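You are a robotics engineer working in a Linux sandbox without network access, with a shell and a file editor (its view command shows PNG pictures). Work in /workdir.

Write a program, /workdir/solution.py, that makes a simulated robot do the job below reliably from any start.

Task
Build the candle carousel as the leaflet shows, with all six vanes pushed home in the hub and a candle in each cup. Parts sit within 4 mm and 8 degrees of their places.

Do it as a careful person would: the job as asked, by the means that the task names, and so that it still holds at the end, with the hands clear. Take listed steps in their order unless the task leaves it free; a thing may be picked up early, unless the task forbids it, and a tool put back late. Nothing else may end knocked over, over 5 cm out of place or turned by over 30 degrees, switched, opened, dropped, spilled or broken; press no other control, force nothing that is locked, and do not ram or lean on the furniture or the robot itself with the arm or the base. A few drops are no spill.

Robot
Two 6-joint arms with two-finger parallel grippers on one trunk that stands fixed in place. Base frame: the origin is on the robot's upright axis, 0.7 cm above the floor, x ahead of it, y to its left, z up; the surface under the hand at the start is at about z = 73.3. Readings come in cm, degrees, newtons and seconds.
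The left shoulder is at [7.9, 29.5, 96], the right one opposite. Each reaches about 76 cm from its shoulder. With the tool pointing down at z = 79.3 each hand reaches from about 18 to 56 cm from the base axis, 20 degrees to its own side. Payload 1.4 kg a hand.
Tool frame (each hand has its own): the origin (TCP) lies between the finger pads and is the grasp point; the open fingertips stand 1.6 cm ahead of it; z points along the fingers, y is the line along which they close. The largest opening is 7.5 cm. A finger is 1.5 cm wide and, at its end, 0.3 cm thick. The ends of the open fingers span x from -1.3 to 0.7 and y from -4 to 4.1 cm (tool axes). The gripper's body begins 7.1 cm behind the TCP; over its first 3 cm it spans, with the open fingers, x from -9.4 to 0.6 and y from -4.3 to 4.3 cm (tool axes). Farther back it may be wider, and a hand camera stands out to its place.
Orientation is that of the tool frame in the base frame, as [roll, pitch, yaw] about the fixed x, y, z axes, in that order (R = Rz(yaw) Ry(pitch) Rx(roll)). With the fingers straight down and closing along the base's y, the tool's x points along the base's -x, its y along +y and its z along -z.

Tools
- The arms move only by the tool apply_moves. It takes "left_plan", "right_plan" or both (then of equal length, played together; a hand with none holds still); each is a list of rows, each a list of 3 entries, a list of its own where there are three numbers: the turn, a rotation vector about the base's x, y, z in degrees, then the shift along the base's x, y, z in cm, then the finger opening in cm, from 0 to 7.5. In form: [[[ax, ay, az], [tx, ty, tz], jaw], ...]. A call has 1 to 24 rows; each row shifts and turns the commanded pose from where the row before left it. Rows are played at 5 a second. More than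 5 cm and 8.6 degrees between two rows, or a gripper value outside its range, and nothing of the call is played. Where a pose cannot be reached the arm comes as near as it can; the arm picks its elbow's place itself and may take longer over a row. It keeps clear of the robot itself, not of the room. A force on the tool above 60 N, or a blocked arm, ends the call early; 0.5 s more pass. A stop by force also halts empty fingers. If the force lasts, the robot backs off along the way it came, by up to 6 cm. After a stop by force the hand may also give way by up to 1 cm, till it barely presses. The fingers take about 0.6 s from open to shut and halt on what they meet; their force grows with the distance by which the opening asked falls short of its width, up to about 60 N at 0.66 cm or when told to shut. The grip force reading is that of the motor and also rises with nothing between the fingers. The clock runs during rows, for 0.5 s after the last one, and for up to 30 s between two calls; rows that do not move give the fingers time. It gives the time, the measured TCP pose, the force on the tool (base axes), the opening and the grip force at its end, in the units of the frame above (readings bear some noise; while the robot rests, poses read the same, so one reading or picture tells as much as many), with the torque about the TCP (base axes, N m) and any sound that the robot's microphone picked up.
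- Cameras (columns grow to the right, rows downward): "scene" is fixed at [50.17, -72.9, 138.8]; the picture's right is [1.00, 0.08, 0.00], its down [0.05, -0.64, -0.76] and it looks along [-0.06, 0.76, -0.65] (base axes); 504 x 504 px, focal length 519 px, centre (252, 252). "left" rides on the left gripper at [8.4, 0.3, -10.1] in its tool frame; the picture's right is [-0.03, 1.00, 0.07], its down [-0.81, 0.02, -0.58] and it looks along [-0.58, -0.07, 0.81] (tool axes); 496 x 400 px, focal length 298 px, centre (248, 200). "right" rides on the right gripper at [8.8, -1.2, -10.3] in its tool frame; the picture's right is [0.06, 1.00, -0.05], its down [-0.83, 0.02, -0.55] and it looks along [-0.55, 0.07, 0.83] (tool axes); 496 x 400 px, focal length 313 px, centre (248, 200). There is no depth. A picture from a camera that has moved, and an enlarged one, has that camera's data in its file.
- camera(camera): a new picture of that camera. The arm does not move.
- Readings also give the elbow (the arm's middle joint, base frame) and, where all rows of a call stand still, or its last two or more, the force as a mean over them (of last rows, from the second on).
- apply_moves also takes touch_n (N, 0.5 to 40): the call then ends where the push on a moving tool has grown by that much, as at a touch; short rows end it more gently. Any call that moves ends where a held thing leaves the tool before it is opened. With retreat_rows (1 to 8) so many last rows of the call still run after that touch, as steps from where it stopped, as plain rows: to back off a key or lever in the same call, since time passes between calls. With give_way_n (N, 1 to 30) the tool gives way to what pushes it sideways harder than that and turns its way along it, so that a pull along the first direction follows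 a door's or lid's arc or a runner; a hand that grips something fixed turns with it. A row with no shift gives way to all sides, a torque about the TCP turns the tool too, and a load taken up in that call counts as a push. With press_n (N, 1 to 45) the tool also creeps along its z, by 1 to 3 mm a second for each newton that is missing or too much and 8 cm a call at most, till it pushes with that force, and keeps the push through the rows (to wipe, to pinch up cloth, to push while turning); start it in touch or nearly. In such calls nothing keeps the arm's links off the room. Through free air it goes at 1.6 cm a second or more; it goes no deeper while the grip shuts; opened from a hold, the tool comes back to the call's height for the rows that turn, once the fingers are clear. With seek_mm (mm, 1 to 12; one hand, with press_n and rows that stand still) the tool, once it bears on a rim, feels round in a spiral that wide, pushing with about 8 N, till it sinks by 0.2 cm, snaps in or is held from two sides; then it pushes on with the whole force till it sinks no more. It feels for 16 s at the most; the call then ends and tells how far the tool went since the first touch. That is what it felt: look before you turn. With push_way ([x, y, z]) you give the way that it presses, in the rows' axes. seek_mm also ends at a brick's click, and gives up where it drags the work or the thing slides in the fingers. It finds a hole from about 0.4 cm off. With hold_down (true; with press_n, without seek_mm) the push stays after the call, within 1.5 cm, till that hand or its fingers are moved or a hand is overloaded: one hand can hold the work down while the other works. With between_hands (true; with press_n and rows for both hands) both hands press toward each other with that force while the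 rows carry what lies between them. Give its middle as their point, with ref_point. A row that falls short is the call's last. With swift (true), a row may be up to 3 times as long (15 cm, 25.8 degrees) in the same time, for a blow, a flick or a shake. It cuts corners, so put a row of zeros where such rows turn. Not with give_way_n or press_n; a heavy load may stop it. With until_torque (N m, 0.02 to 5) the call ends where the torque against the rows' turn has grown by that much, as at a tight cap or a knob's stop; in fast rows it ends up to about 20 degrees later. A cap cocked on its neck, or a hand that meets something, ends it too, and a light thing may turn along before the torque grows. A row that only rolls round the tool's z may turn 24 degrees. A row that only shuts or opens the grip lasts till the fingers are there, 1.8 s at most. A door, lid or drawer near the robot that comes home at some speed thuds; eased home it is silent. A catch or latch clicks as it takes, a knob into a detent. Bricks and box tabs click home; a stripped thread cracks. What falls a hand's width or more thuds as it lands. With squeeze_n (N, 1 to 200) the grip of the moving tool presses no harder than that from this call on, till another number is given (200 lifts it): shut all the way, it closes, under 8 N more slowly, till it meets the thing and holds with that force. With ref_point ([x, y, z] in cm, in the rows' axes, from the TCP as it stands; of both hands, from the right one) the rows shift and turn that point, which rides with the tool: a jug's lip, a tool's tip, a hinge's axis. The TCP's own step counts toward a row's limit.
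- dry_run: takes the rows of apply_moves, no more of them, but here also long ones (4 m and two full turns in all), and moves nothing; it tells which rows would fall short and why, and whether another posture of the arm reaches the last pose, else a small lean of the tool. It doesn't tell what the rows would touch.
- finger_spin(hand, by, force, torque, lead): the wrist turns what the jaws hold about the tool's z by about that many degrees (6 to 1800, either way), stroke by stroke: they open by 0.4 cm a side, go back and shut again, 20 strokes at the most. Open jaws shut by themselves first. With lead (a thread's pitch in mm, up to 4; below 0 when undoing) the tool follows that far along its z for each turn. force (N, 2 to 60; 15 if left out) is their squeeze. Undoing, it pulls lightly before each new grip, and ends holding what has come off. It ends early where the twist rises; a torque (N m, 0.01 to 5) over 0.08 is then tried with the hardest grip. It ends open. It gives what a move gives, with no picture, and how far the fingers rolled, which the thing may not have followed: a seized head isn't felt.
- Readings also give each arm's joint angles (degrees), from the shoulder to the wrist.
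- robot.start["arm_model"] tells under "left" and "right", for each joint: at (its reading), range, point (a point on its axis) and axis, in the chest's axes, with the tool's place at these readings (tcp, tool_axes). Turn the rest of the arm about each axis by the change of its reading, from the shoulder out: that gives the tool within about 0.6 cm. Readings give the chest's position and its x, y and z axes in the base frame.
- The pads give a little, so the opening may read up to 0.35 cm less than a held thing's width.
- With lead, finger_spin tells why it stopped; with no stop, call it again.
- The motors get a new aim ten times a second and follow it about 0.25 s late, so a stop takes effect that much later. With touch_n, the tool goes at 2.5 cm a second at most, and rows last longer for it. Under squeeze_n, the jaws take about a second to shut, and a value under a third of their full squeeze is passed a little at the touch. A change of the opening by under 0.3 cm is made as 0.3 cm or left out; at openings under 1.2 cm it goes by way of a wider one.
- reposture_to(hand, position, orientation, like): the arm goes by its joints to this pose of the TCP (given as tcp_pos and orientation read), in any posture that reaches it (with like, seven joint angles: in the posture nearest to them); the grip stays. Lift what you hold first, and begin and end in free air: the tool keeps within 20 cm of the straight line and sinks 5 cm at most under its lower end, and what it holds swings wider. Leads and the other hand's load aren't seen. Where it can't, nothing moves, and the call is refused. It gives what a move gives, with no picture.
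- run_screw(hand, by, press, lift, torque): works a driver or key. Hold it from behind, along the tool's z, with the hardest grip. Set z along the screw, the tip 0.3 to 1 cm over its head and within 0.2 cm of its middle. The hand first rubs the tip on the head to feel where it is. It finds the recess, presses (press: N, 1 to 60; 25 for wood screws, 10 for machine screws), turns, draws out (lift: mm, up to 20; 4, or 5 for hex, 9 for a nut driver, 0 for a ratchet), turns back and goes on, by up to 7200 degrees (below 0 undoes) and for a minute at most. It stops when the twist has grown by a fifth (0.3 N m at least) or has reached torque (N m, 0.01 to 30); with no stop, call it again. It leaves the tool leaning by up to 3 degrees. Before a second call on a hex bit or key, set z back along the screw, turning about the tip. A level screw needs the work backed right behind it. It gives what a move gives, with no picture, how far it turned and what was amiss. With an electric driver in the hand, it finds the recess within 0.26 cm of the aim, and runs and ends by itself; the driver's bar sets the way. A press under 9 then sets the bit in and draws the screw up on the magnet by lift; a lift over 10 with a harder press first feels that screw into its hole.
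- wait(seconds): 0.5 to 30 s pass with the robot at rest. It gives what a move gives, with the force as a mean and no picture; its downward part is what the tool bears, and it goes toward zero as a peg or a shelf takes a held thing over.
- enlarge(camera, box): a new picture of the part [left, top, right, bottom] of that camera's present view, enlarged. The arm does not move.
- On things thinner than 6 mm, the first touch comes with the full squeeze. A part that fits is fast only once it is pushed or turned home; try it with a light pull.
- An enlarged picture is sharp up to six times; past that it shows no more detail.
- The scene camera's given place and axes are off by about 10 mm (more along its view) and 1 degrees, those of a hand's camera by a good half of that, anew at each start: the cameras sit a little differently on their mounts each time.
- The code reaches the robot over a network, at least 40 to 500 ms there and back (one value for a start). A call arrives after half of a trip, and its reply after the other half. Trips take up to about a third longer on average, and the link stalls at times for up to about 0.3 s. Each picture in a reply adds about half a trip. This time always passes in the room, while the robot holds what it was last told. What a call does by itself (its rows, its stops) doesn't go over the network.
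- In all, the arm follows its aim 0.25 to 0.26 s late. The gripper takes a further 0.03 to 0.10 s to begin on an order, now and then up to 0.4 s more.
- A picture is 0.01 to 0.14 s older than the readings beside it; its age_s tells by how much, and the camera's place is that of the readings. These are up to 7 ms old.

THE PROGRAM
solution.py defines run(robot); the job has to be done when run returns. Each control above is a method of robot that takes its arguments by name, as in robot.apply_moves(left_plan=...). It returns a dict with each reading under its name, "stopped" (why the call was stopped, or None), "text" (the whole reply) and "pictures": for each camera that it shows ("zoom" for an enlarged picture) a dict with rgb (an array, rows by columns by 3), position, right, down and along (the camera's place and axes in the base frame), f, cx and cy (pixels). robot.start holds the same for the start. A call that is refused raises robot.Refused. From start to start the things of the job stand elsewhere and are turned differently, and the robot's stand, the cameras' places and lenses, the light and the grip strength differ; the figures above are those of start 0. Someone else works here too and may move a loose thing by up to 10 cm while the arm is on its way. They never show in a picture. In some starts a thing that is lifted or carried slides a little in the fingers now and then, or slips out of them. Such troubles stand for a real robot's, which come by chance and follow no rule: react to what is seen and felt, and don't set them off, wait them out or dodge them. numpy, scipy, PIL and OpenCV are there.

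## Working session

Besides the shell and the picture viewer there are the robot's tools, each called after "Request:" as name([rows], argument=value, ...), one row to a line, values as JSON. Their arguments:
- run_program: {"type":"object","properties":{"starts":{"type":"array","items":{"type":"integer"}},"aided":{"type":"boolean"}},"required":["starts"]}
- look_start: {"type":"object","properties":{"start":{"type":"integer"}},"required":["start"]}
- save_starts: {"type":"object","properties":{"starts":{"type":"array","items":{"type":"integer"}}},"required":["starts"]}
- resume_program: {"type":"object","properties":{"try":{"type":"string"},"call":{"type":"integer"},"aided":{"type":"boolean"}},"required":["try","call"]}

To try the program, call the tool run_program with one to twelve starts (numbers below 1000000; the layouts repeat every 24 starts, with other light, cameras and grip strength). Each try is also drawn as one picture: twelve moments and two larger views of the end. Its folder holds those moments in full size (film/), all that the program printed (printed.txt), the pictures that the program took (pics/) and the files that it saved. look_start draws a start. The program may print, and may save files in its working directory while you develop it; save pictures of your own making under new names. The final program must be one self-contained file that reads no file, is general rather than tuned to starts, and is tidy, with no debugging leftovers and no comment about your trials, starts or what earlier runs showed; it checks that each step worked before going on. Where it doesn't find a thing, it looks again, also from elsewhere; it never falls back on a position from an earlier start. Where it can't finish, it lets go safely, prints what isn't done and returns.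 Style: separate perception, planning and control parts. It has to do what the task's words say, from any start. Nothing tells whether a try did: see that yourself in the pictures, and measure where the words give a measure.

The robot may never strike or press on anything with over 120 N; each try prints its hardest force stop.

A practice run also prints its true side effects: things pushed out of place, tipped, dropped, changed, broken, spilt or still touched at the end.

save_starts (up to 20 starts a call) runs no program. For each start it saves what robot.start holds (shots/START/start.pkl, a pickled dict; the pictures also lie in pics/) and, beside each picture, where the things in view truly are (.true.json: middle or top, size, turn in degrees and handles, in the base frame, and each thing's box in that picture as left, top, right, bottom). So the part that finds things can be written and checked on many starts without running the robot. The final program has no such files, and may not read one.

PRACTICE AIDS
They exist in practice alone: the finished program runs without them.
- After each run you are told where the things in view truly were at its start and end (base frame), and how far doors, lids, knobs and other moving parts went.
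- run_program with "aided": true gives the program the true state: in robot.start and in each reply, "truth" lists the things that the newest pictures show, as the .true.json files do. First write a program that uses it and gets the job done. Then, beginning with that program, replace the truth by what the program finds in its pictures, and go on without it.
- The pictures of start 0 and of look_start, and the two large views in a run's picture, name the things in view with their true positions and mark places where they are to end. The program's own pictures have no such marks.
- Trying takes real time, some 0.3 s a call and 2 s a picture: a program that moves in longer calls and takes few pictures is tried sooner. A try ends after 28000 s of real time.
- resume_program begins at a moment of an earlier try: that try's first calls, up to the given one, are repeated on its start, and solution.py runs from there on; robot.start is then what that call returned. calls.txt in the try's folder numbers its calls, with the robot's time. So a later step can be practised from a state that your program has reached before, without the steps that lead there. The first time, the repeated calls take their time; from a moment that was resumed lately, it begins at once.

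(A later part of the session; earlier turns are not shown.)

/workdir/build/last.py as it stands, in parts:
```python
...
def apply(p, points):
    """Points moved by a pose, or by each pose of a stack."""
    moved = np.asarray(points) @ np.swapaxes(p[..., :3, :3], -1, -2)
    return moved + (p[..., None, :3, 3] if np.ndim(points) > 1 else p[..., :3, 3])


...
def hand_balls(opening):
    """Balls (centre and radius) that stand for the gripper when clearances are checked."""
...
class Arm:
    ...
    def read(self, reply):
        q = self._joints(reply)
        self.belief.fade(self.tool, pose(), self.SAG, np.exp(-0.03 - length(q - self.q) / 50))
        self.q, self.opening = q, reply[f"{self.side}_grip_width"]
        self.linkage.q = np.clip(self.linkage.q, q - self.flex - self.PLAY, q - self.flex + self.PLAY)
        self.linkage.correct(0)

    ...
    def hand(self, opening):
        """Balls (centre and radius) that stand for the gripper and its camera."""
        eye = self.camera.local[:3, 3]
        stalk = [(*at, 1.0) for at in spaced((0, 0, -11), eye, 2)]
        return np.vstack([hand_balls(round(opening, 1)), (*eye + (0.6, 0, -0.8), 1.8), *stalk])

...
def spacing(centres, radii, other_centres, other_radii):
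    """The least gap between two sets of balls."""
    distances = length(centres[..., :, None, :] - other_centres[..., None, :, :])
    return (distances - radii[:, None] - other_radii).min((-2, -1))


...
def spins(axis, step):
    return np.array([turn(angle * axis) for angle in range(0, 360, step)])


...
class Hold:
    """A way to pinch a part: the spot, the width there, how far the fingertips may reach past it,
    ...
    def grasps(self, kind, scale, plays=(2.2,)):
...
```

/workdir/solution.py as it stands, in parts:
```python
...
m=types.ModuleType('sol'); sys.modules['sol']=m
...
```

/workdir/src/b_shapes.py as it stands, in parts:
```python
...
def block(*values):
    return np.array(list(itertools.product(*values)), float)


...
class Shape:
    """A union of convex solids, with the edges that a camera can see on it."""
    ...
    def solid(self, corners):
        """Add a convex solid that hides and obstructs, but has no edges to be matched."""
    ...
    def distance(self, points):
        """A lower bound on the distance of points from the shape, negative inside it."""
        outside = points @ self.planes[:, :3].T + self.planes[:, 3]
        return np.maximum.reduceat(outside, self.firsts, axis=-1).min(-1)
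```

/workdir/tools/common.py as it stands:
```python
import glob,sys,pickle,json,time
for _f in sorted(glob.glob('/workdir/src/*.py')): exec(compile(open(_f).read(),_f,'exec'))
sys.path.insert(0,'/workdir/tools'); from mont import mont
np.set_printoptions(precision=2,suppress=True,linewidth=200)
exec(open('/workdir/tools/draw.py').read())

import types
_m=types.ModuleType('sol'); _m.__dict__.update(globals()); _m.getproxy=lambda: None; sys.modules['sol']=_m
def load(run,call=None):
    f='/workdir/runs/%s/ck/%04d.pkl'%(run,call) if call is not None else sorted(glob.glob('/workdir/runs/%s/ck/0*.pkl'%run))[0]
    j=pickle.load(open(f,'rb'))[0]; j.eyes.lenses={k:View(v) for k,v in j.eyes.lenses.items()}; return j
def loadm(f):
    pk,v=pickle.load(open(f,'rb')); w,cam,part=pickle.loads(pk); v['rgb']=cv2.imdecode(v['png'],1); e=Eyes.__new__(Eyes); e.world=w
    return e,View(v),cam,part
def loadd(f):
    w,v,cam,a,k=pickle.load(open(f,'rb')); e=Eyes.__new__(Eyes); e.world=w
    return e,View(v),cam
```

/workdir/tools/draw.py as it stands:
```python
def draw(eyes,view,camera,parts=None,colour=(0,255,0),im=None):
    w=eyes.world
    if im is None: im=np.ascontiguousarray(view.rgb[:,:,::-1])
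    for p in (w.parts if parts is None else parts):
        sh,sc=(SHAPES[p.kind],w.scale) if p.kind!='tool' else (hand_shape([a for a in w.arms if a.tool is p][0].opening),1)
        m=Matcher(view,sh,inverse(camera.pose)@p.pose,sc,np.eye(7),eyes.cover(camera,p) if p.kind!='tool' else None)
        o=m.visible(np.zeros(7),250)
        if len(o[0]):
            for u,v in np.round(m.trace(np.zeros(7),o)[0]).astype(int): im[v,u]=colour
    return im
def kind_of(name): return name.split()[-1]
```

View /tmp/m.png

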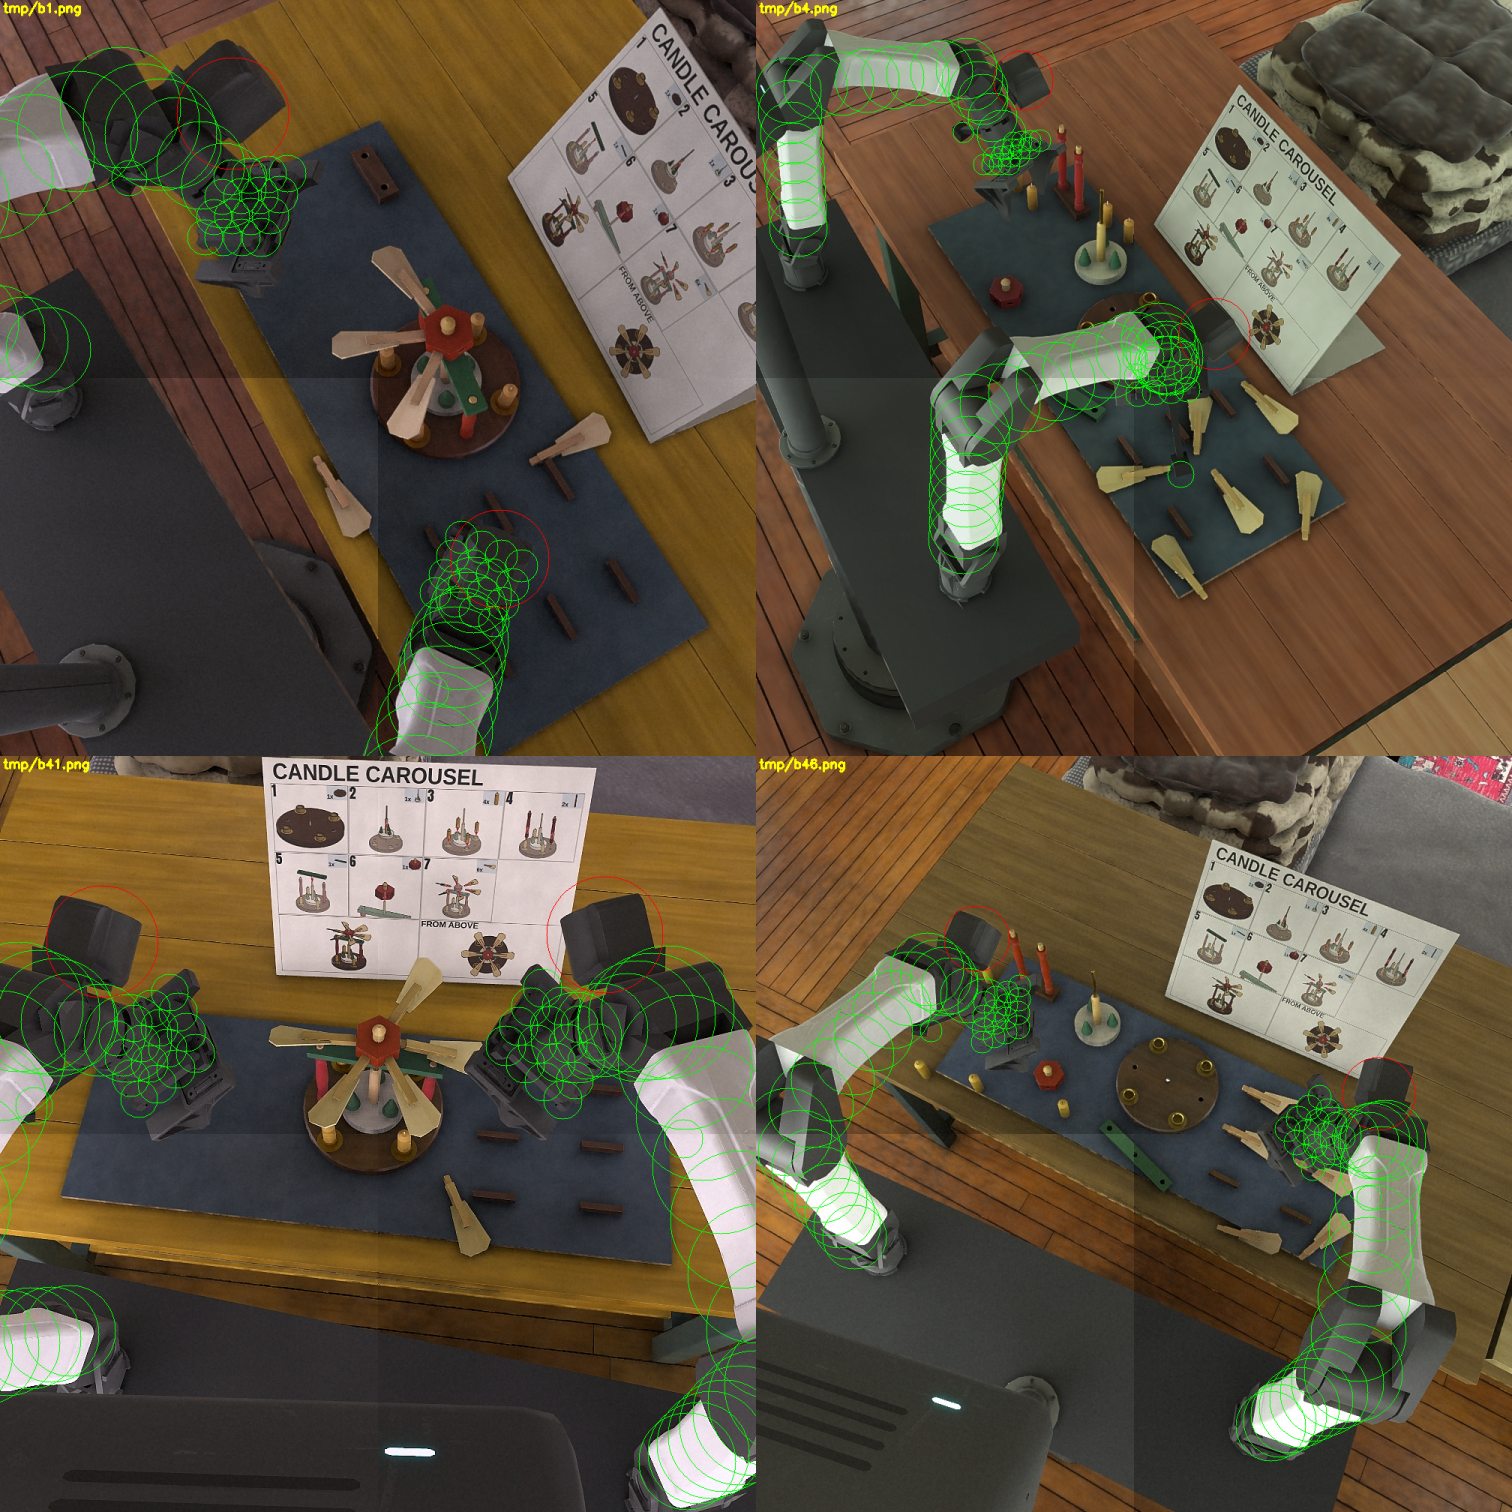

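```bash
cd /workdir && cat > /tmp/g.py <<'E'
exec(open('/workdir/tools/common.py').read())
j=load('027_start7'); w=j.world; L,R=w.arms
blade=Shape().solid(np.vstack([block((x,), (-v, v), (-0.06, 0.06)) for x, v in ((4.08, 1.08), (10.275, 2.135), (11.24, 1.165))])@rot(27*X).T)
hb=hand_balls(1.0); own=R.hand(3.4); oth=L.hand(2.3)
tk={t:next(Hold((9.4,0,0),.12,(1.2,),(t,t,t),0,rot(117*X)@rot(90*Y)).grasps('vane',1.)).local for t in (0,15,30)}
for yaw,ts in ((180,range(-30,46,15)),(0,range(-30,61,15))):
  print(yaw,list(ts))
  for x in (1.8,2.3,2.75,3.3):
    o=[];m=[]
    for t in ts:
        g=next(Hold((x,0,0),1.25,(0.9,),(t,t,t),0,rot(yaw*Z),spins(X,90)[:1]).grasps('vane',1.)).local[0]
        o.append((blade.distance(apply(g,hb[:,:3]))-hb[:,3]).min())
        m.append(spacing(apply(g,own[:,:3]),own[:,3],apply(tk[15],oth[:,:3]),oth[:,3]).max())
    print(x,np.array(o).round(1),'meet',np.array(m).round(1))
E
timeout 200 python /tmp/g.py; grep -h "regain right vane True from 0.[89]" runs/030_start1[2347]/log.txt | sed 's/.*\[/[/' | awk '{$1=$1};1' | head -40 | tr '\n' ' '
```

```text
180 [-30, -15, 0, 15, 30, 45]
1.8 [1.2 1.3 1.4 1.  0.6 0.3] meet [ 5.3  5.5  5.5  3.5 -0.2 -1.6]
2.3 [0.7 0.8 0.9 0.7 0.4 0. ] meet [ 4.8  5.   5.   3.3 -0.3 -1.7]
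2.75 [ 0.2  0.3  0.5  0.2  0.1 -0.1] meet [ 4.4  4.6  4.6  3.  -0.4 -2. ]
3.3 [-0.2 -0.  -0.1 -0.1 -0.2 -0.2] meet [ 3.9  4.1  4.   2.9 -0.9 -2.2]
0 [-30, -15, 0, 15, 30, 45, 60]
1.8 [-0.3  0.   0.2  0.6  1.   1.5  1.4] meet [-0.8  2.   3.4  4.4  5.2  5.5  5.6]
2.3 [-0.3 -0.2  0.2  0.5  0.7  1.   0.9] meet [-1.   1.8  3.1  4.1  4.8  5.1  5.1]
2.75 [-0.3 -0.2 -0.   0.1  0.3  0.5  0.5] meet [-1.1  1.6  2.7  3.7  4.4  4.6  4.6]
3.3 [-0.3 -0.2 -0.2 -0.1  0.  -0.  -0.1] meet [-1.3  1.4  2.4  3.2  3.9  4.1  4.1]
[ 0.02 -0.04 0.09 0.24 0.84 -0.02] [-0.08 0.01 -0.08 0.8 -0.2 0.18] [-0.13 0.02 -0.05 0.14 -0.28 -0.32] [ -0.07 -0.07 -0.3 6.32 -11.77 0.55] [ -0.19 0.1 -0.38 -14.36 8.63 -2.71] [ 0.05 -0. -0.05 -0.17 -0.05 0.11] [ 0.58 0.04 -0.02 -0.62 7.72 -1.09] [ -0.04 0.07 -0.15 -16.45 -4.72 0.52] [-0.05 -0.02 0.07 0.3 0.33 0.02] [-0.03 0.04 -0.01 -0.3 0.24 -0.01] [-0.11 -0.01 0.08 0.85 2.73 0.68] [-0.04 -0.06 0.16 1.58 3.08 -0.07] [ 0.09 0.01 -0.32 2.72 -15.94 -0.05] [ 0.01 -0.01 -0.03 0.34 -0.6 -0.23] [-0.07 -0.02 0.06 0.41 1.32 0.23] [ 0.09 -0.05 -0.42 4.79 16.22 0.98] [-0.08 -0.04 -0.25 15.66 10.34 1.43] [ 0.02 -0.08 0.12 1.14 3.24 -0.17] [-0.09 0.1 0.13 0.09 -0.41 -0.83] [ 0.01 -0.04 -0.13 -0.54 -0.47 -0.13] [ 0.01 -0.02 -0.06 -0.16 -0.17 -0.05] [ 0. -0.01 0.06 0.14 0.15 -0.02] [ 0.01 -0.03 0.08 0.22 0.24 0.06] [-0.03 -0.03 0.06 0.49 -0.49 -0.3 ] [-0. -0.03 0.05 -0.04 0.07 -0.08] [ 0.11 0.06 0.2 0.17 1.19 -0.22] 
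```

```bash
cd /workdir; wc -l src/*.py; cat src/a_geom.py src/b_shapes.py
```

```text
   191 src/a_geom.py
   134 src/b_shapes.py
   132 src/c_kit.py
    86 src/d_view.py
   140 src/e_fit.py
   106 src/f_belief.py
   145 src/g_world.py
   315 src/h_eyes.py
   128 src/i_plan.py
   346 src/i_tasks.py
   131 src/j_drive.py
   568 src/k_job.py
  2422 total
import heapq
import itertools
from contextlib import suppress
from dataclasses import dataclass, replace
from functools import cache, cached_property, lru_cache, partial

import cv2
import numpy as np
from scipy.linalg import block_diag
from scipy.sparse.csgraph import dijkstra
from scipy.spatial import ConvexHull, cKDTree
from scipy.spatial.transform import Rotation

# ----------------------------------------------------------------------------------------
# Geometry. Lengths are in cm and angles in degrees; a pose is a 4 x 4 matrix.
# ----------------------------------------------------------------------------------------

X, Y, Z = np.eye(3)


def unit(v):
    v = np.asarray(v, float)
    return v / np.maximum(np.linalg.norm(v, axis=-1, keepdims=True), 1e-12)


def length(v):
    return np.linalg.norm(v, axis=-1)


def wrap(angle, period=360.0):
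    return (angle + period / 2) % period - period / 2


def skew(v):
    return np.array([[0, -v[2], v[1]], [v[2], 0, -v[0]], [-v[1], v[0], 0]])


def rot(vector):
    """Rotation matrix of a rotation vector."""
    vector = np.radians(vector)
    angle = max(np.sqrt(vector @ vector), 1e-9)
    k = skew(vector / angle)
    return np.eye(3) + np.sin(angle) * k + (1 - np.cos(angle)) * k @ k


def rotvec(matrix):
    return Rotation.from_matrix(matrix[..., :3, :3]).as_rotvec(degrees=True)


def pose(rotation=None, position=(0, 0, 0)):
    out = np.eye(4)
    if rotation is not None:
        out[:3, :3] = rotation
    out[:3, 3] = position
    return out


def shift(x=0.0, y=0.0, z=0.0):
    return pose(None, (x, y, z))


def turn(vector, about=(0, 0, 0)):
    """Pose that turns by a rotation vector about a point."""
    r = rot(vector)
    return pose(r, np.asarray(about) - r @ about)


def inverse(p):
    return np.linalg.inv(p)


def apply(p, points):
    """Points moved by a pose, or by each pose of a stack."""
    moved = np.asarray(points) @ np.swapaxes(p[..., :3, :3], -1, -2)
    return moved + (p[..., None, :3, 3] if np.ndim(points) > 1 else p[..., :3, 3])


def heading(v):
    return np.degrees(np.arctan2(v[..., 1], v[..., 0]))


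def level(angle):
    """Level unit vector with the given heading."""
    a = np.radians(angle)
    return np.stack([np.cos(a), np.sin(a), np.zeros_like(a)], -1)


def angle_between(a, b):
    return np.degrees(np.arccos(np.clip(np.sum(unit(a) * unit(b), -1), -1, 1)))


def nudge(p, step):
    """Shift a pose by step[:3] and turn it about its own origin by step[3:], in outer axes."""
    return pose(rot(step[3:]) @ p[:3, :3], p[:3, 3] + step[:3])


def gap(a, b):
    """The nudge that takes pose a to pose b."""
    return np.r_[b[:3, 3] - a[:3, 3], rotvec(b[:3, :3] @ a[:3, :3].T)]


def between(a, b, share):
    return nudge(a, gap(a, b) * share)


def carry(arm, axes=np.eye(3)):
    """Matrix that restates a nudge for a point at the given arm, and then in other axes."""
    return np.block([[axes, -axes @ np.radians(skew(arm))], [np.zeros((3, 3)), axes]])


def pointing(position, yaw=0.0, tilt=0.0):
    """Tool pose with the fingers down, then raised by `tilt` toward the heading `yaw`."""
    return pose(rot(yaw * Z) @ rot((180 - tilt) * Y), position)


class Kinematics:
    """Closed-form kinematics of one arm. Joints: pan, shoulder, elbow, pitch, roll, spin."""

    def __init__(self, model, chest):
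        points, axes = np.array(model["point"]), np.array(model["axis"])
        at, limits = np.array(model["at"]), np.array(model["range"])
        wrist = points[5] + axes[5] * ((points[6] - points[5]) @ axes[5])
        forearm = points[4] - points[3]
        outward = np.cross(axes[1], Z)
        self.shoulder = np.r_[points[0, :2], points[1, 2]] + chest
        self.offset = (points[1] - points[0]) @ outward
        self.upper = length(points[3] - points[1])
        self.fore = length(forearm)
        self.link = length(wrist - points[4])
        self.bend = at[1] + at[3] - np.degrees(np.arctan2(forearm @ outward, forearm[2]))
        self.wrist_in_tool = np.array(model["tool_axes"]) @ (wrist - model["tcp"])
        self.limits = np.array([[-110, 110], limits[1], [self.bend, limits[3, 1]], limits[4],
                                limits[5] - 90, limits[6]])

    def chain(self, q):
        """Shoulder, elbow, pitch joint and wrist positions, and the tool's pose."""
        q = np.radians(np.asarray(q, float))[..., None]
        out = np.cos(q[..., 0, :]) * X + np.sin(q[..., 0, :]) * Y
        side = np.cross(Z, out)

        def along(angle):
            return np.sin(angle) * out + np.cos(angle) * Z

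        shoulder = self.shoulder + self.offset * out
        elbow = shoulder + self.upper * along(q[..., 1, :])
        pitch = elbow + self.fore * along(q[..., 1, :] + q[..., 2, :] - np.radians(self.bend))
        link = along(q[..., 1:4, :].sum(-2))
        wrist = pitch + self.link * link
        z = np.cos(q[..., 4, :]) * link + np.sin(q[..., 4, :]) * side
        neutral = np.cross(side, link)
        x = np.cos(q[..., 5, :]) * neutral + np.sin(q[..., 5, :]) * np.cross(z, neutral)
        tool = np.zeros(z.shape[:-1] + (4, 4))
        tool[..., :3, :3] = np.stack([x, np.cross(z, x), z], -1)
        tool[..., :3, 3] = wrist - tool[..., :3, :3] @ self.wrist_in_tool
        tool[..., 3, 3] = 1
        return shoulder, elbow, pitch, wrist, tool

    def forward(self, q):
        return self.chain(q)[-1]

    def jacobian(self, q, point=(0, 0, 0)):
        """The nudge of a point of the tool for one degree of each joint."""
        here, *others = self.forward(q + np.vstack([np.zeros(6), 0.01 * np.eye(6)])) @ shift(*point)
        return np.array([gap(here, other) for other in others]).T / 0.01

    def solve(self, tool):
        """Joint angles for tool poses; out of reach, the elbow comes out beyond its limit."""
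        x, z = tool[..., :3, 0], tool[..., :3, 2]
        wrist = tool[..., :3, 3] + tool[..., :3, :3] @ self.wrist_in_tool - self.shoulder
        pan = heading(wrist)
        out, side = level(pan), level(pan + 90)
        link_angle = np.arctan2(-np.sum(z * out, -1), -z[..., 2]) + np.pi
        link = np.sin(link_angle)[..., None] * out + np.cos(link_angle)[..., None] * Z
        neutral = np.cross(side, link)
        spin = np.arctan2(np.sum(x * np.cross(z, neutral), -1), np.sum(x * neutral, -1))
        reach = np.sum(wrist * out, -1) - self.offset - self.link * np.sin(link_angle)
        rise = wrist[..., 2] - self.link * np.cos(link_angle)
        cosine = (reach**2 + rise**2 - self.upper**2 - self.fore**2) / (2 * self.upper * self.fore)
        elbow = np.arccos(np.clip(cosine, -1, 1)) - np.sqrt(2 * np.maximum(cosine - 1, 0))
        shoulder = np.arctan2(reach, rise) - np.arctan2(
            self.fore * np.sin(elbow), self.upper + self.fore * np.cos(elbow))
        elbow = elbow + np.radians(self.bend)
        roll = np.arcsin(np.clip(np.sum(z * side, -1), -1, 1))
        return np.degrees(np.stack(
            [np.radians(pan), shoulder, elbow, link_angle - shoulder - elbow, roll, spin], -1))

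    def room(self, q):
        """Each joint's distance from its nearer limit."""
        return np.minimum(q - self.limits[:, 0], self.limits[:, 1] - q)


# ----------------------------------------------------------------------------------------
# Models: the shapes of the kit's parts and of the hand.
# ----------------------------------------------------------------------------------------

PLAIN, WOOD, WAX, RED, GREEN, WHITE, BRASS, BROWN, GREY = range(9)


def spaced(a, b, step):
    """Evenly spaced points between two points, the ends left out."""
    a, b = np.asarray(a, float), np.asarray(b, float)
    n = max(1, int(round(length(b - a) / step)))
    return a + (b - a) * ((np.arange(n) + 0.5) / n)[:, None]


def block(*values):
    return np.array(list(itertools.product(*values)), float)


def thinned(points, step):
    return points[np.unique(np.round(points / step), axis=0, return_index=True)[1]]


class Shape:
    """A union of convex solids, with the edges that a camera can see on it."""

    def __init__(self, step=0.25):
        self.step = step
        self.edges = np.zeros((0, 14))  # point, direction, two face normals, crease flag, paint
        self.flanks = np.zeros((0, 7))  # axis point, radius, normal (radial, axial), paint
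        self.planes = np.zeros((0, 4))
        self.firsts = []
        self.triangles = []
        self.corners = np.zeros((0, 3))
        self.middle, self.radius = np.zeros(3), 0.0

    def _add_edges(self, points, *rest):
        columns = [np.broadcast_to(c, (len(points), np.shape(c)[-1])) for c in rest]
        self.edges = np.vstack([self.edges, np.hstack([points] + columns)])

    def solid(self, corners):
        """Add a convex solid that hides and obstructs, but has no edges to be matched."""
        hull = ConvexHull(corners)
        self.firsts.append(len(self.planes))
        self.planes = np.vstack([self.planes, np.unique(hull.equations.round(5), axis=0)])
        self.triangles += list(hull.points[hull.simplices])
        self.corners = np.vstack([self.corners, hull.points[hull.vertices]])
        self.middle = (self.corners.min(0) + self.corners.max(0)) / 2
        self.radius = length(self.corners - self.middle).max()
        return self

    def faceted(self, corners, paint, creases=True):
        hull = ConvexHull(corners)
        for a, others in enumerate(hull.neighbors):
            for b in others[others > a]:
                na, nb = hull.equations[a, :3], hull.equations[b, :3]
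                if na @ nb < 0.999:
                    p, q = hull.points[np.intersect1d(hull.simplices[a], hull.simplices[b])]
                    self._add_edges(spaced(p, q, self.step), unit(q - p), na, nb,
                                    [creases and na @ nb < 0.3], [paint])
        return self.solid(corners)

    def turned(self, profile, paint, at=(0, 0, 0), creases=()):
        """Add a body of revolution; the profile lists (radius, height) from the bottom up."""
        profile = np.array([(0, profile[0][1]), *profile, (0, profile[-1][1])], float)
        normals = unit(np.diff(profile, axis=0))[:, ::-1] * (1, -1)
        for i, (r, z) in enumerate(profile[1:-1]):
            count = max(8, int(2 * np.pi * r / self.step))
            out = level(np.arange(count) * 360 / count)
            na, nb = (n[0] * out + n[1] * Z for n in normals[i:i + 2])
            self._add_edges(at + r * out + z * Z, np.cross(Z, out), na, nb, [i in creases], [paint])
        ring = level(np.arange(0, 360, 15 if profile[:, 0].max() > 3 else 36))
        for a, b, normal in zip(profile, profile[1:], normals):
            if normal[0] > 0.1:
                self.solid(np.vstack([at + r * ring + z * Z for r, z in (a, b)]))
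                rows = [[*(at + z * Z), r, *normal, paint] for r, z in spaced(a, b, self.step)]
                self.flanks = np.vstack([self.flanks, rows])
        return self

    def mark(self, line, *normals, paint=PLAIN):
        """Add a visible line on one face, such as the rim of a hole, or between two faces."""
        for p, q in zip(line, line[1:]):
            self._add_edges(spaced(p, q, self.step), unit(q - p), normals[0], normals[-1],
                            [True], [paint])
        return self

    def hole(self, at, radius):
        return self.mark(at + radius * level(np.arange(0, 361, 20)), Z)

    @cached_property
    def cloud(self):
        """Points all over the surface."""
        points = [self.corners]
        for triangle in self.triangles:
            n = int(length(triangle - triangle[[1, 2, 0]]).max() / 0.4) + 1
            a, b = np.triu_indices(n + 1)
            points.append(np.c_[a, b - a, n - b] @ triangle / n)
        return thinned(np.vstack(points), 0.4)

    def outline(self, eye):
        """Visible edge points, their directions, outward normals (0 at creases) and paints."""
        e = self.edges
        sight = unit(eye - e[:, :3])
        a, b = np.sum(sight * e[:, 6:9], 1), np.sum(sight * e[:, 9:12], 1)
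        rim = a * b < 0
        keep = rim | ((np.minimum(a, b) > 0.15) & (e[:, 12] > 0))
        found = [np.c_[e[:, :6], (e[:, 6:9] + e[:, 9:12]) * rim[:, None], e[:, 13]][keep]]
        f = self.flanks
        sight = eye - f[:, :3]
        cosine = (f[:, 3] - f[:, 5] / f[:, 4] * sight[:, 2]) / (length(sight[:, :2]) + 1e-9)
        seen = np.abs(cosine) < 0.98
        f, azimuth, spread = f[seen], heading(sight[seen]), np.degrees(np.arccos(cosine[seen]))
        for out in (level(azimuth + spread), level(azimuth - spread)):
            found.append(np.c_[f[:, :3] + f[:, 3:4] * out, f[:, 4:5] * Z - f[:, 5:6] * out,
                               f[:, 4:5] * out + f[:, 5:6] * Z, f[:, 6]])
        found = np.vstack(found)
        found = found[~self.hides(found[:, :3], eye)]
        return found[:, :3], found[:, 3:6], found[:, 6:9], found[:, 9].astype(int)

    def hides(self, points, eye, grow=-0.015):
        """Which points have this shape between them and the eye."""
        start = points + 0.25 * unit(eye - points)
        a = (start @ self.planes[:, :3].T + self.planes[:, 3] - grow).astype(np.float32)
        slope = (self.planes @ np.r_[eye, 1] - grow).astype(np.float32) - a + np.float32(1e-7)
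        share = -a / slope
        enter = np.maximum.reduceat(np.where(slope < 0, share, 0), self.firsts, axis=1)
        leave = np.minimum.reduceat(np.where(slope > 0, share, 1), self.firsts, axis=1)
        return (np.maximum(enter, 0) < np.minimum(leave, 1)).any(1)

    def distance(self, points):
        """A lower bound on the distance of points from the shape, negative inside it."""
        outside = points @ self.planes[:, :3].T + self.planes[:, 3]
        return np.maximum.reduceat(outside, self.firsts, axis=-1).min(-1)
```

```bash
cd /workdir; cat src/c_kit.py src/d_view.py
```

```text
# The kit at unit size. Every part's z is up as it is built in; a vane's x runs from its tenon.
PLATE_TOP, PIN_TOP, CUP_TOP, CUP_FLOOR = 1.72, 3.3, 3.07, 1.97
CUPS = block((-5.01, 5.01), (-5.98, 5.98), (0,))
POST_SPACING = 6.935
POST_SHOULDERS, POST_TOP = (1.26, 14.75), 16.05
TURNTABLE_REST, SHAFT_TOP = 2.04, 18.66
BRIDGE_THICKNESS = 1.15
HUB_FLAT, HUB_THICKNESS, HUB_BORE = 2.5, 2.26, 2.11
TENON = 1.225
BOARD_THICKNESS = 0.85


def board_shape():
    """The board with its post holder and vane rests, the table, and room for the leaflet."""
    shape = Shape(1.5).faceted(block((-40.44, 40.44), (-17.8, 12.05), (-BOARD_THICKNESS, 0)), PLAIN)
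    shape.step = 0.6
    shape.faceted(block((-36.59, -27.92), (5.26, 8.34), (0, 1.55)), BROWN, creases=False)
    for at in block((17.13, 31.1), (-11.49, -2.83, 5.82), (0,)):
        shape.faceted(at + block((-2.8, 2.8), (-0.41, 0.41), (0, 1.37)), BROWN, creases=False)
    table = block((-150, 150), (-150, 150), (-20, -BOARD_THICKNESS))
    leaflet = np.vstack([block((-31, 24), (18, 45), (4,)), block((-31, 24), (28,), (26,))])
    return shape.solid(table).solid(leaflet)


def base_shape():
    shape = Shape(1.0).turned([(9.61, 0), (9.61, 1.5), (9.4, PLATE_TOP)], BROWN)
    shape.step = 0.3
    shape.turned([(0.29, PLATE_TOP), (0.29, 3.15), (0.15, PIN_TOP)], PLAIN)
    for cup in CUPS:
        shape.turned([(1.74, 1.92), (1.74, 1.97), (1.138, 1.97), (1.138, CUP_TOP)], BRASS, cup, [3])
        shape.hole(cup + (CUP_TOP - 0.08) * Z, 0.882)
    for x in (-POST_SPACING, POST_SPACING):
        shape.hole((x, 0, PLATE_TOP - 0.07), 0.44)
    return shape


def turntable_shape():
    shape = Shape(0.3).turned([(4.445, 0), (4.445, 1.51)], WHITE, creases=[1])
    shape.turned([(0.72, 1.51), (0.72, 10.4), (0.28, 10.79)], WOOD)
    shape.turned([(0.282, 10.79), (0.282, 18.5), (0.14, SHAFT_TOP)], BRASS)
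    for angle in (90, 210, 330):
        shape.turned([(1.095, 2.18), (0.03, 6.44)], GREEN, 2.987 * level(angle))
    return shape


def candle_shape():
    return Shape(0.15).turned([(0.77, 0), (0.87, 0.1), (0.87, 4.79), (0.42, 5.25)], WAX)


def post_shape():
    low, high = POST_SHOULDERS
    shape = Shape(0.25).turned(
        [(0.82, low), (0.82, 2.41), (0.605, 2.78), (0.79, 3.25), (0.615, 3.61), (0.806, 7.93),
         (0.65, 12.41), (0.81, 12.95), (0.64, 13.4), (0.82, 13.9), (0.82, high)], RED)
    shape.step = 0.15
    shape.turned([(0.32, 0), (0.44, 0.12), (0.44, low)], WOOD)
    return shape.turned([(0.44, high), (0.44, POST_TOP - 0.12), (0.32, POST_TOP)], WOOD)


def bridge_shape():
    shape = Shape().faceted(block((-8.28, 8.28), (-1.245, 1.245), (0, BRIDGE_THICKNESS)), GREEN)
    for x in (-POST_SPACING, POST_SPACING):
        shape.hole((x, 0, BRIDGE_THICKNESS - 0.08), 0.453)
    return shape.hole((0, 0, BRIDGE_THICKNESS - 0.13), 0.341)


def hub_shape():
    ring = level(np.arange(30, 360, 60)) * HUB_FLAT / np.cos(np.pi / 6)
    shape = Shape(0.15).faceted(np.vstack([ring, ring + HUB_THICKNESS * Z]), RED)
    shape.turned([(0.683, HUB_THICKNESS), (0.683, 3.43), (0.783, 3.83), (0.24, 4.66)], WOOD)
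    socket = block((HUB_FLAT - 0.08,), (-0.427, 0.427), (-0.295, 0.295))[[0, 1, 3, 2, 0]]
    for angle in range(0, 360, 60):
        shape.mark((socket + HUB_THICKNESS / 2 * Z) @ rot(angle * Z).T, level(angle))
    return shape


def vane_shape():
    shape = Shape(0.2).faceted(np.vstack([block((0,), (-0.32, 0.32), (-0.2, 0.2)), block(
        (0.12, TENON), (-0.42, 0.42), (-0.295, 0.295))]), WOOD)
    shape.faceted(block((TENON, 7.51), (-0.53, 0.53), (-0.46, 0.46)), WOOD)
    blade = np.vstack([block((x,), (-w, w), (-0.06, 0.06))
                       for x, w in ((4.08, 1.08), (10.275, 2.135), (11.24, 1.165))])
    return shape.faceted(blade @ rot(27 * X).T, WOOD, creases=False)


SHAPES = {"board": board_shape(), "base": base_shape(), "turntable": turntable_shape(),
          "candle": candle_shape(), "post": post_shape(), "bridge": bridge_shape(),
          "hub": hub_shape(), "vane": vane_shape()}


# A finger in the tool's frame: for each z, the x of its back edge and the y of its two faces.
FINGER = np.array([(-6.1, -7.7, 0.36, 2.38), (-5.0, -6.63, 0.31, 2.35), (-1.0, -3.06, 0.12, 0.74),
                   (1.55, -0.58, 0.0, 0.31), (1.68, -0.4, 0.0, 0.25)])
FINGER_FRONT = 0.61


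def finger_edges(opening, side):
    """A finger's inner back, inner front and outer front edges, from the root to the tip."""
    z, back, inner, outer = FINGER.T
    front = np.full(len(z), FINGER_FRONT)
    return [np.c_[x, side * (y + opening / 2), z]
            for x, y in ((back, inner), (0.49 - 0.025 * z, inner), (front, outer))]


@lru_cache(64)
def hand_shape(opening):
    shape = Shape(0.2).solid(block((-9.4, 0.9), (-6, 6), (-17, -5.9)))
    for side in (1, -1):
        back, front, outer = finger_edges(opening, side)
        for rows in (slice(0, 3), slice(2, 5)):
            shape.solid(np.vstack([back[rows], front[rows], outer[rows]]))
        shape.mark(back, -side * Y, side * Y - X, paint=GREY)
        shape.mark(outer, X, side * Y - X, paint=GREY).mark(front[1:3], X, -side * Y)
        shape.mark(np.array([back[-1], front[-1], outer[-1]]), X, Z, paint=GREY)
    return shape


@lru_cache(64)
def hand_balls(opening):
    """Balls (centre and radius) that stand for the gripper when clearances are checked."""
    balls = []
    for side, z in itertools.product((1, -1), (1.6, 1.1, 0.5, -0.2, -1, -2, -3, -4, -5)):
        back, inner, outer = (np.interp(z, FINGER[:, 0], column) for column in FINGER.T[1:])
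        radius = (outer - inner) / 2
        count = int((FINGER_FRONT - back) / (0.4 + radius)) + 2
        balls += [(x, side * (opening / 2 + inner + radius), z, radius)
                  for x in np.linspace(back + radius, FINGER_FRONT - radius, count)]
    balls += [(*at, 1.7) for at in block((-8, -5.6, -3.2, -0.8), (-3.3, -1.1, 1.1, 3.3), (-7.9,))]
    balls += [(-4.4, 0, z, 3.8) for z in (-11, -14, -17)]
    return np.array(balls)


# ----------------------------------------------------------------------------------------
# Perception: pictures, fitting shapes to them, and one joint estimate of where things are.
# ----------------------------------------------------------------------------------------

# Each paint's hue and its leeway, then its least and greatest saturation.
PAINTS = {PLAIN: (0, 181, 0, 1), WOOD: (42, 26, 0.1, 0.75), WAX: (40, 24, 0.35, 1),
          RED: (-10, 26, 0.3, 1), GREEN: (125, 55, 0.1, 1), WHITE: (0, 181, 0, 0.3),
          BRASS: (42, 24, 0.2, 1), BROWN: (20, 40, 0.05, 1), GREY: (0, 181, 0, 0.3)}


class View:
    """One picture with its lens; the camera's pose is kept elsewhere."""

    def __init__(self, picture):
        self.rgb = picture["rgb"]
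        self.f = picture["f"]
        self.centre = np.array([picture["cx"], picture["cy"]]) - 0.5
        self.size = np.array(self.rgb.shape[1::-1])
        levels = cv2.GaussianBlur(self.rgb.astype(np.float32), (0, 0), 0.9)
        around = cv2.GaussianBlur(levels, (0, 0), 4) + 20
        gx, gy = (cv2.Scharr(levels, -1, i, 1 - i) / (32 * around) for i in (1, 0))
        gx, gy = (cv2.transform(g, 1.6 * np.eye(3) - 1 / 3) for g in (gx, gy))
        self.tensor = cv2.merge([cv2.transform(g, np.ones((1, 3)))
                                 for g in (gx * gx, gx * gy, gy * gy)])
        hue, saturation, _ = cv2.split(cv2.cvtColor(levels, cv2.COLOR_RGB2HSV))
        by_hue = sum((abs(wrap(np.arange(361) - middle)) < leeway) << paint
                     for paint, (middle, leeway, _, _) in PAINTS.items())
        by_saturation = sum((abs(np.linspace(0, 1, 101) - (low + high) / 2) <= (high - low) / 2)
                            << paint for paint, (_, _, low, high) in PAINTS.items())
        self.paints = np.uint16(by_hue[np.int16(hue)] & by_saturation[np.int16(saturation * 100)])

    @cached_property
    def halved(self):
        cx, cy = (self.centre + 0.5) / 2
        rgb = cv2.resize(self.rgb, None, fx=0.5, fy=0.5, interpolation=cv2.INTER_AREA)
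        return View({"rgb": rgb, "f": self.f / 2, "cx": cx, "cy": cy})

    def pixels(self, points):
        return self.centre + self.f * points[..., :2] / np.maximum(points[..., 2:], 0.5)

    def rays(self, pixels):
        return np.c_[(pixels - self.centre) / self.f, np.ones(len(pixels))]

    def shows(self, pixels, border=3):
        return np.all((pixels > border) & (pixels < self.size - 1 - border), -1)

    def contrast(self, pixels, normals):
        """Strength of the edges across the given normals; pixels is a 2-d array of points."""
        t = cv2.remap(self.tensor, np.float32(pixels), None, cv2.INTER_LINEAR)
        nx, ny = np.moveaxis(np.float32(normals), -1, 0)
        across = t[..., 0] * nx * nx + 2 * t[..., 1] * nx * ny + t[..., 2] * ny * ny
        return np.sqrt(np.abs(across)) - np.sqrt(np.abs(t[..., 0] + t[..., 2] - across))

    def painted(self, pixels, paint):
        """A weight that is low where the colour can't be the given paint."""
        flags = cv2.remap(self.paints, np.float32(pixels), None, cv2.INTER_NEAREST)
        return np.float32([0.2, 1])[(flags >> np.uint16(paint)) & 1]

    def likeness(self, pixels, normals, paint):
        """How much the picture looks like the border of something with the given paint."""
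        c = np.maximum(self.contrast(pixels, normals), 0)
        return c / (c + 0.04) * self.painted(pixels - 2.5 * normals, paint)

    def edges_near(self, pixels, normals, paint, reach):
        """Offsets and strengths of the edges met along each normal."""
        steps = np.arange(-reach - 1, reach + 2.0)
        line = pixels[:, None] + steps[:, None] * normals[:, None]
        aside = (normals[:, ::-1] * (1, -1))[:, None]
        c = sum(self.contrast(line + k * aside, normals[:, None]) for k in (-1.3, 0, 1.3)) / 3
        before, here, after = c[:, :-2], c[:, 1:-1], c[:, 2:]
        peak = (here > before) & (here >= after) & (here > 0.008)
        offsets = steps[1:-1] + peak * 0.5 * (after - before) / (2 * here - before - after + 1e-9)
        inside = self.painted(line[:, 1:-1] - 2.5 * normals[:, None], paint[:, None])
        return offsets, peak * here / (np.abs(here) + 0.04) * inside

    def seeds(self, paint, step, reach):
        """Pixels on a grid that have the given paint and a strong edge within reach."""
        strong = np.uint8(self.tensor[..., 0] + self.tensor[..., 2] > 0.04**2)
        near = cv2.dilate(strong, np.ones((2 * reach + 1,) * 2))
        return step * np.argwhere(((self.paints >> paint) & near)[::step, ::step])[:, ::-1]


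def camera_pose(picture):
    return pose(np.array([picture[k] for k in ("right", "down", "along")]).T, picture["position"])
```

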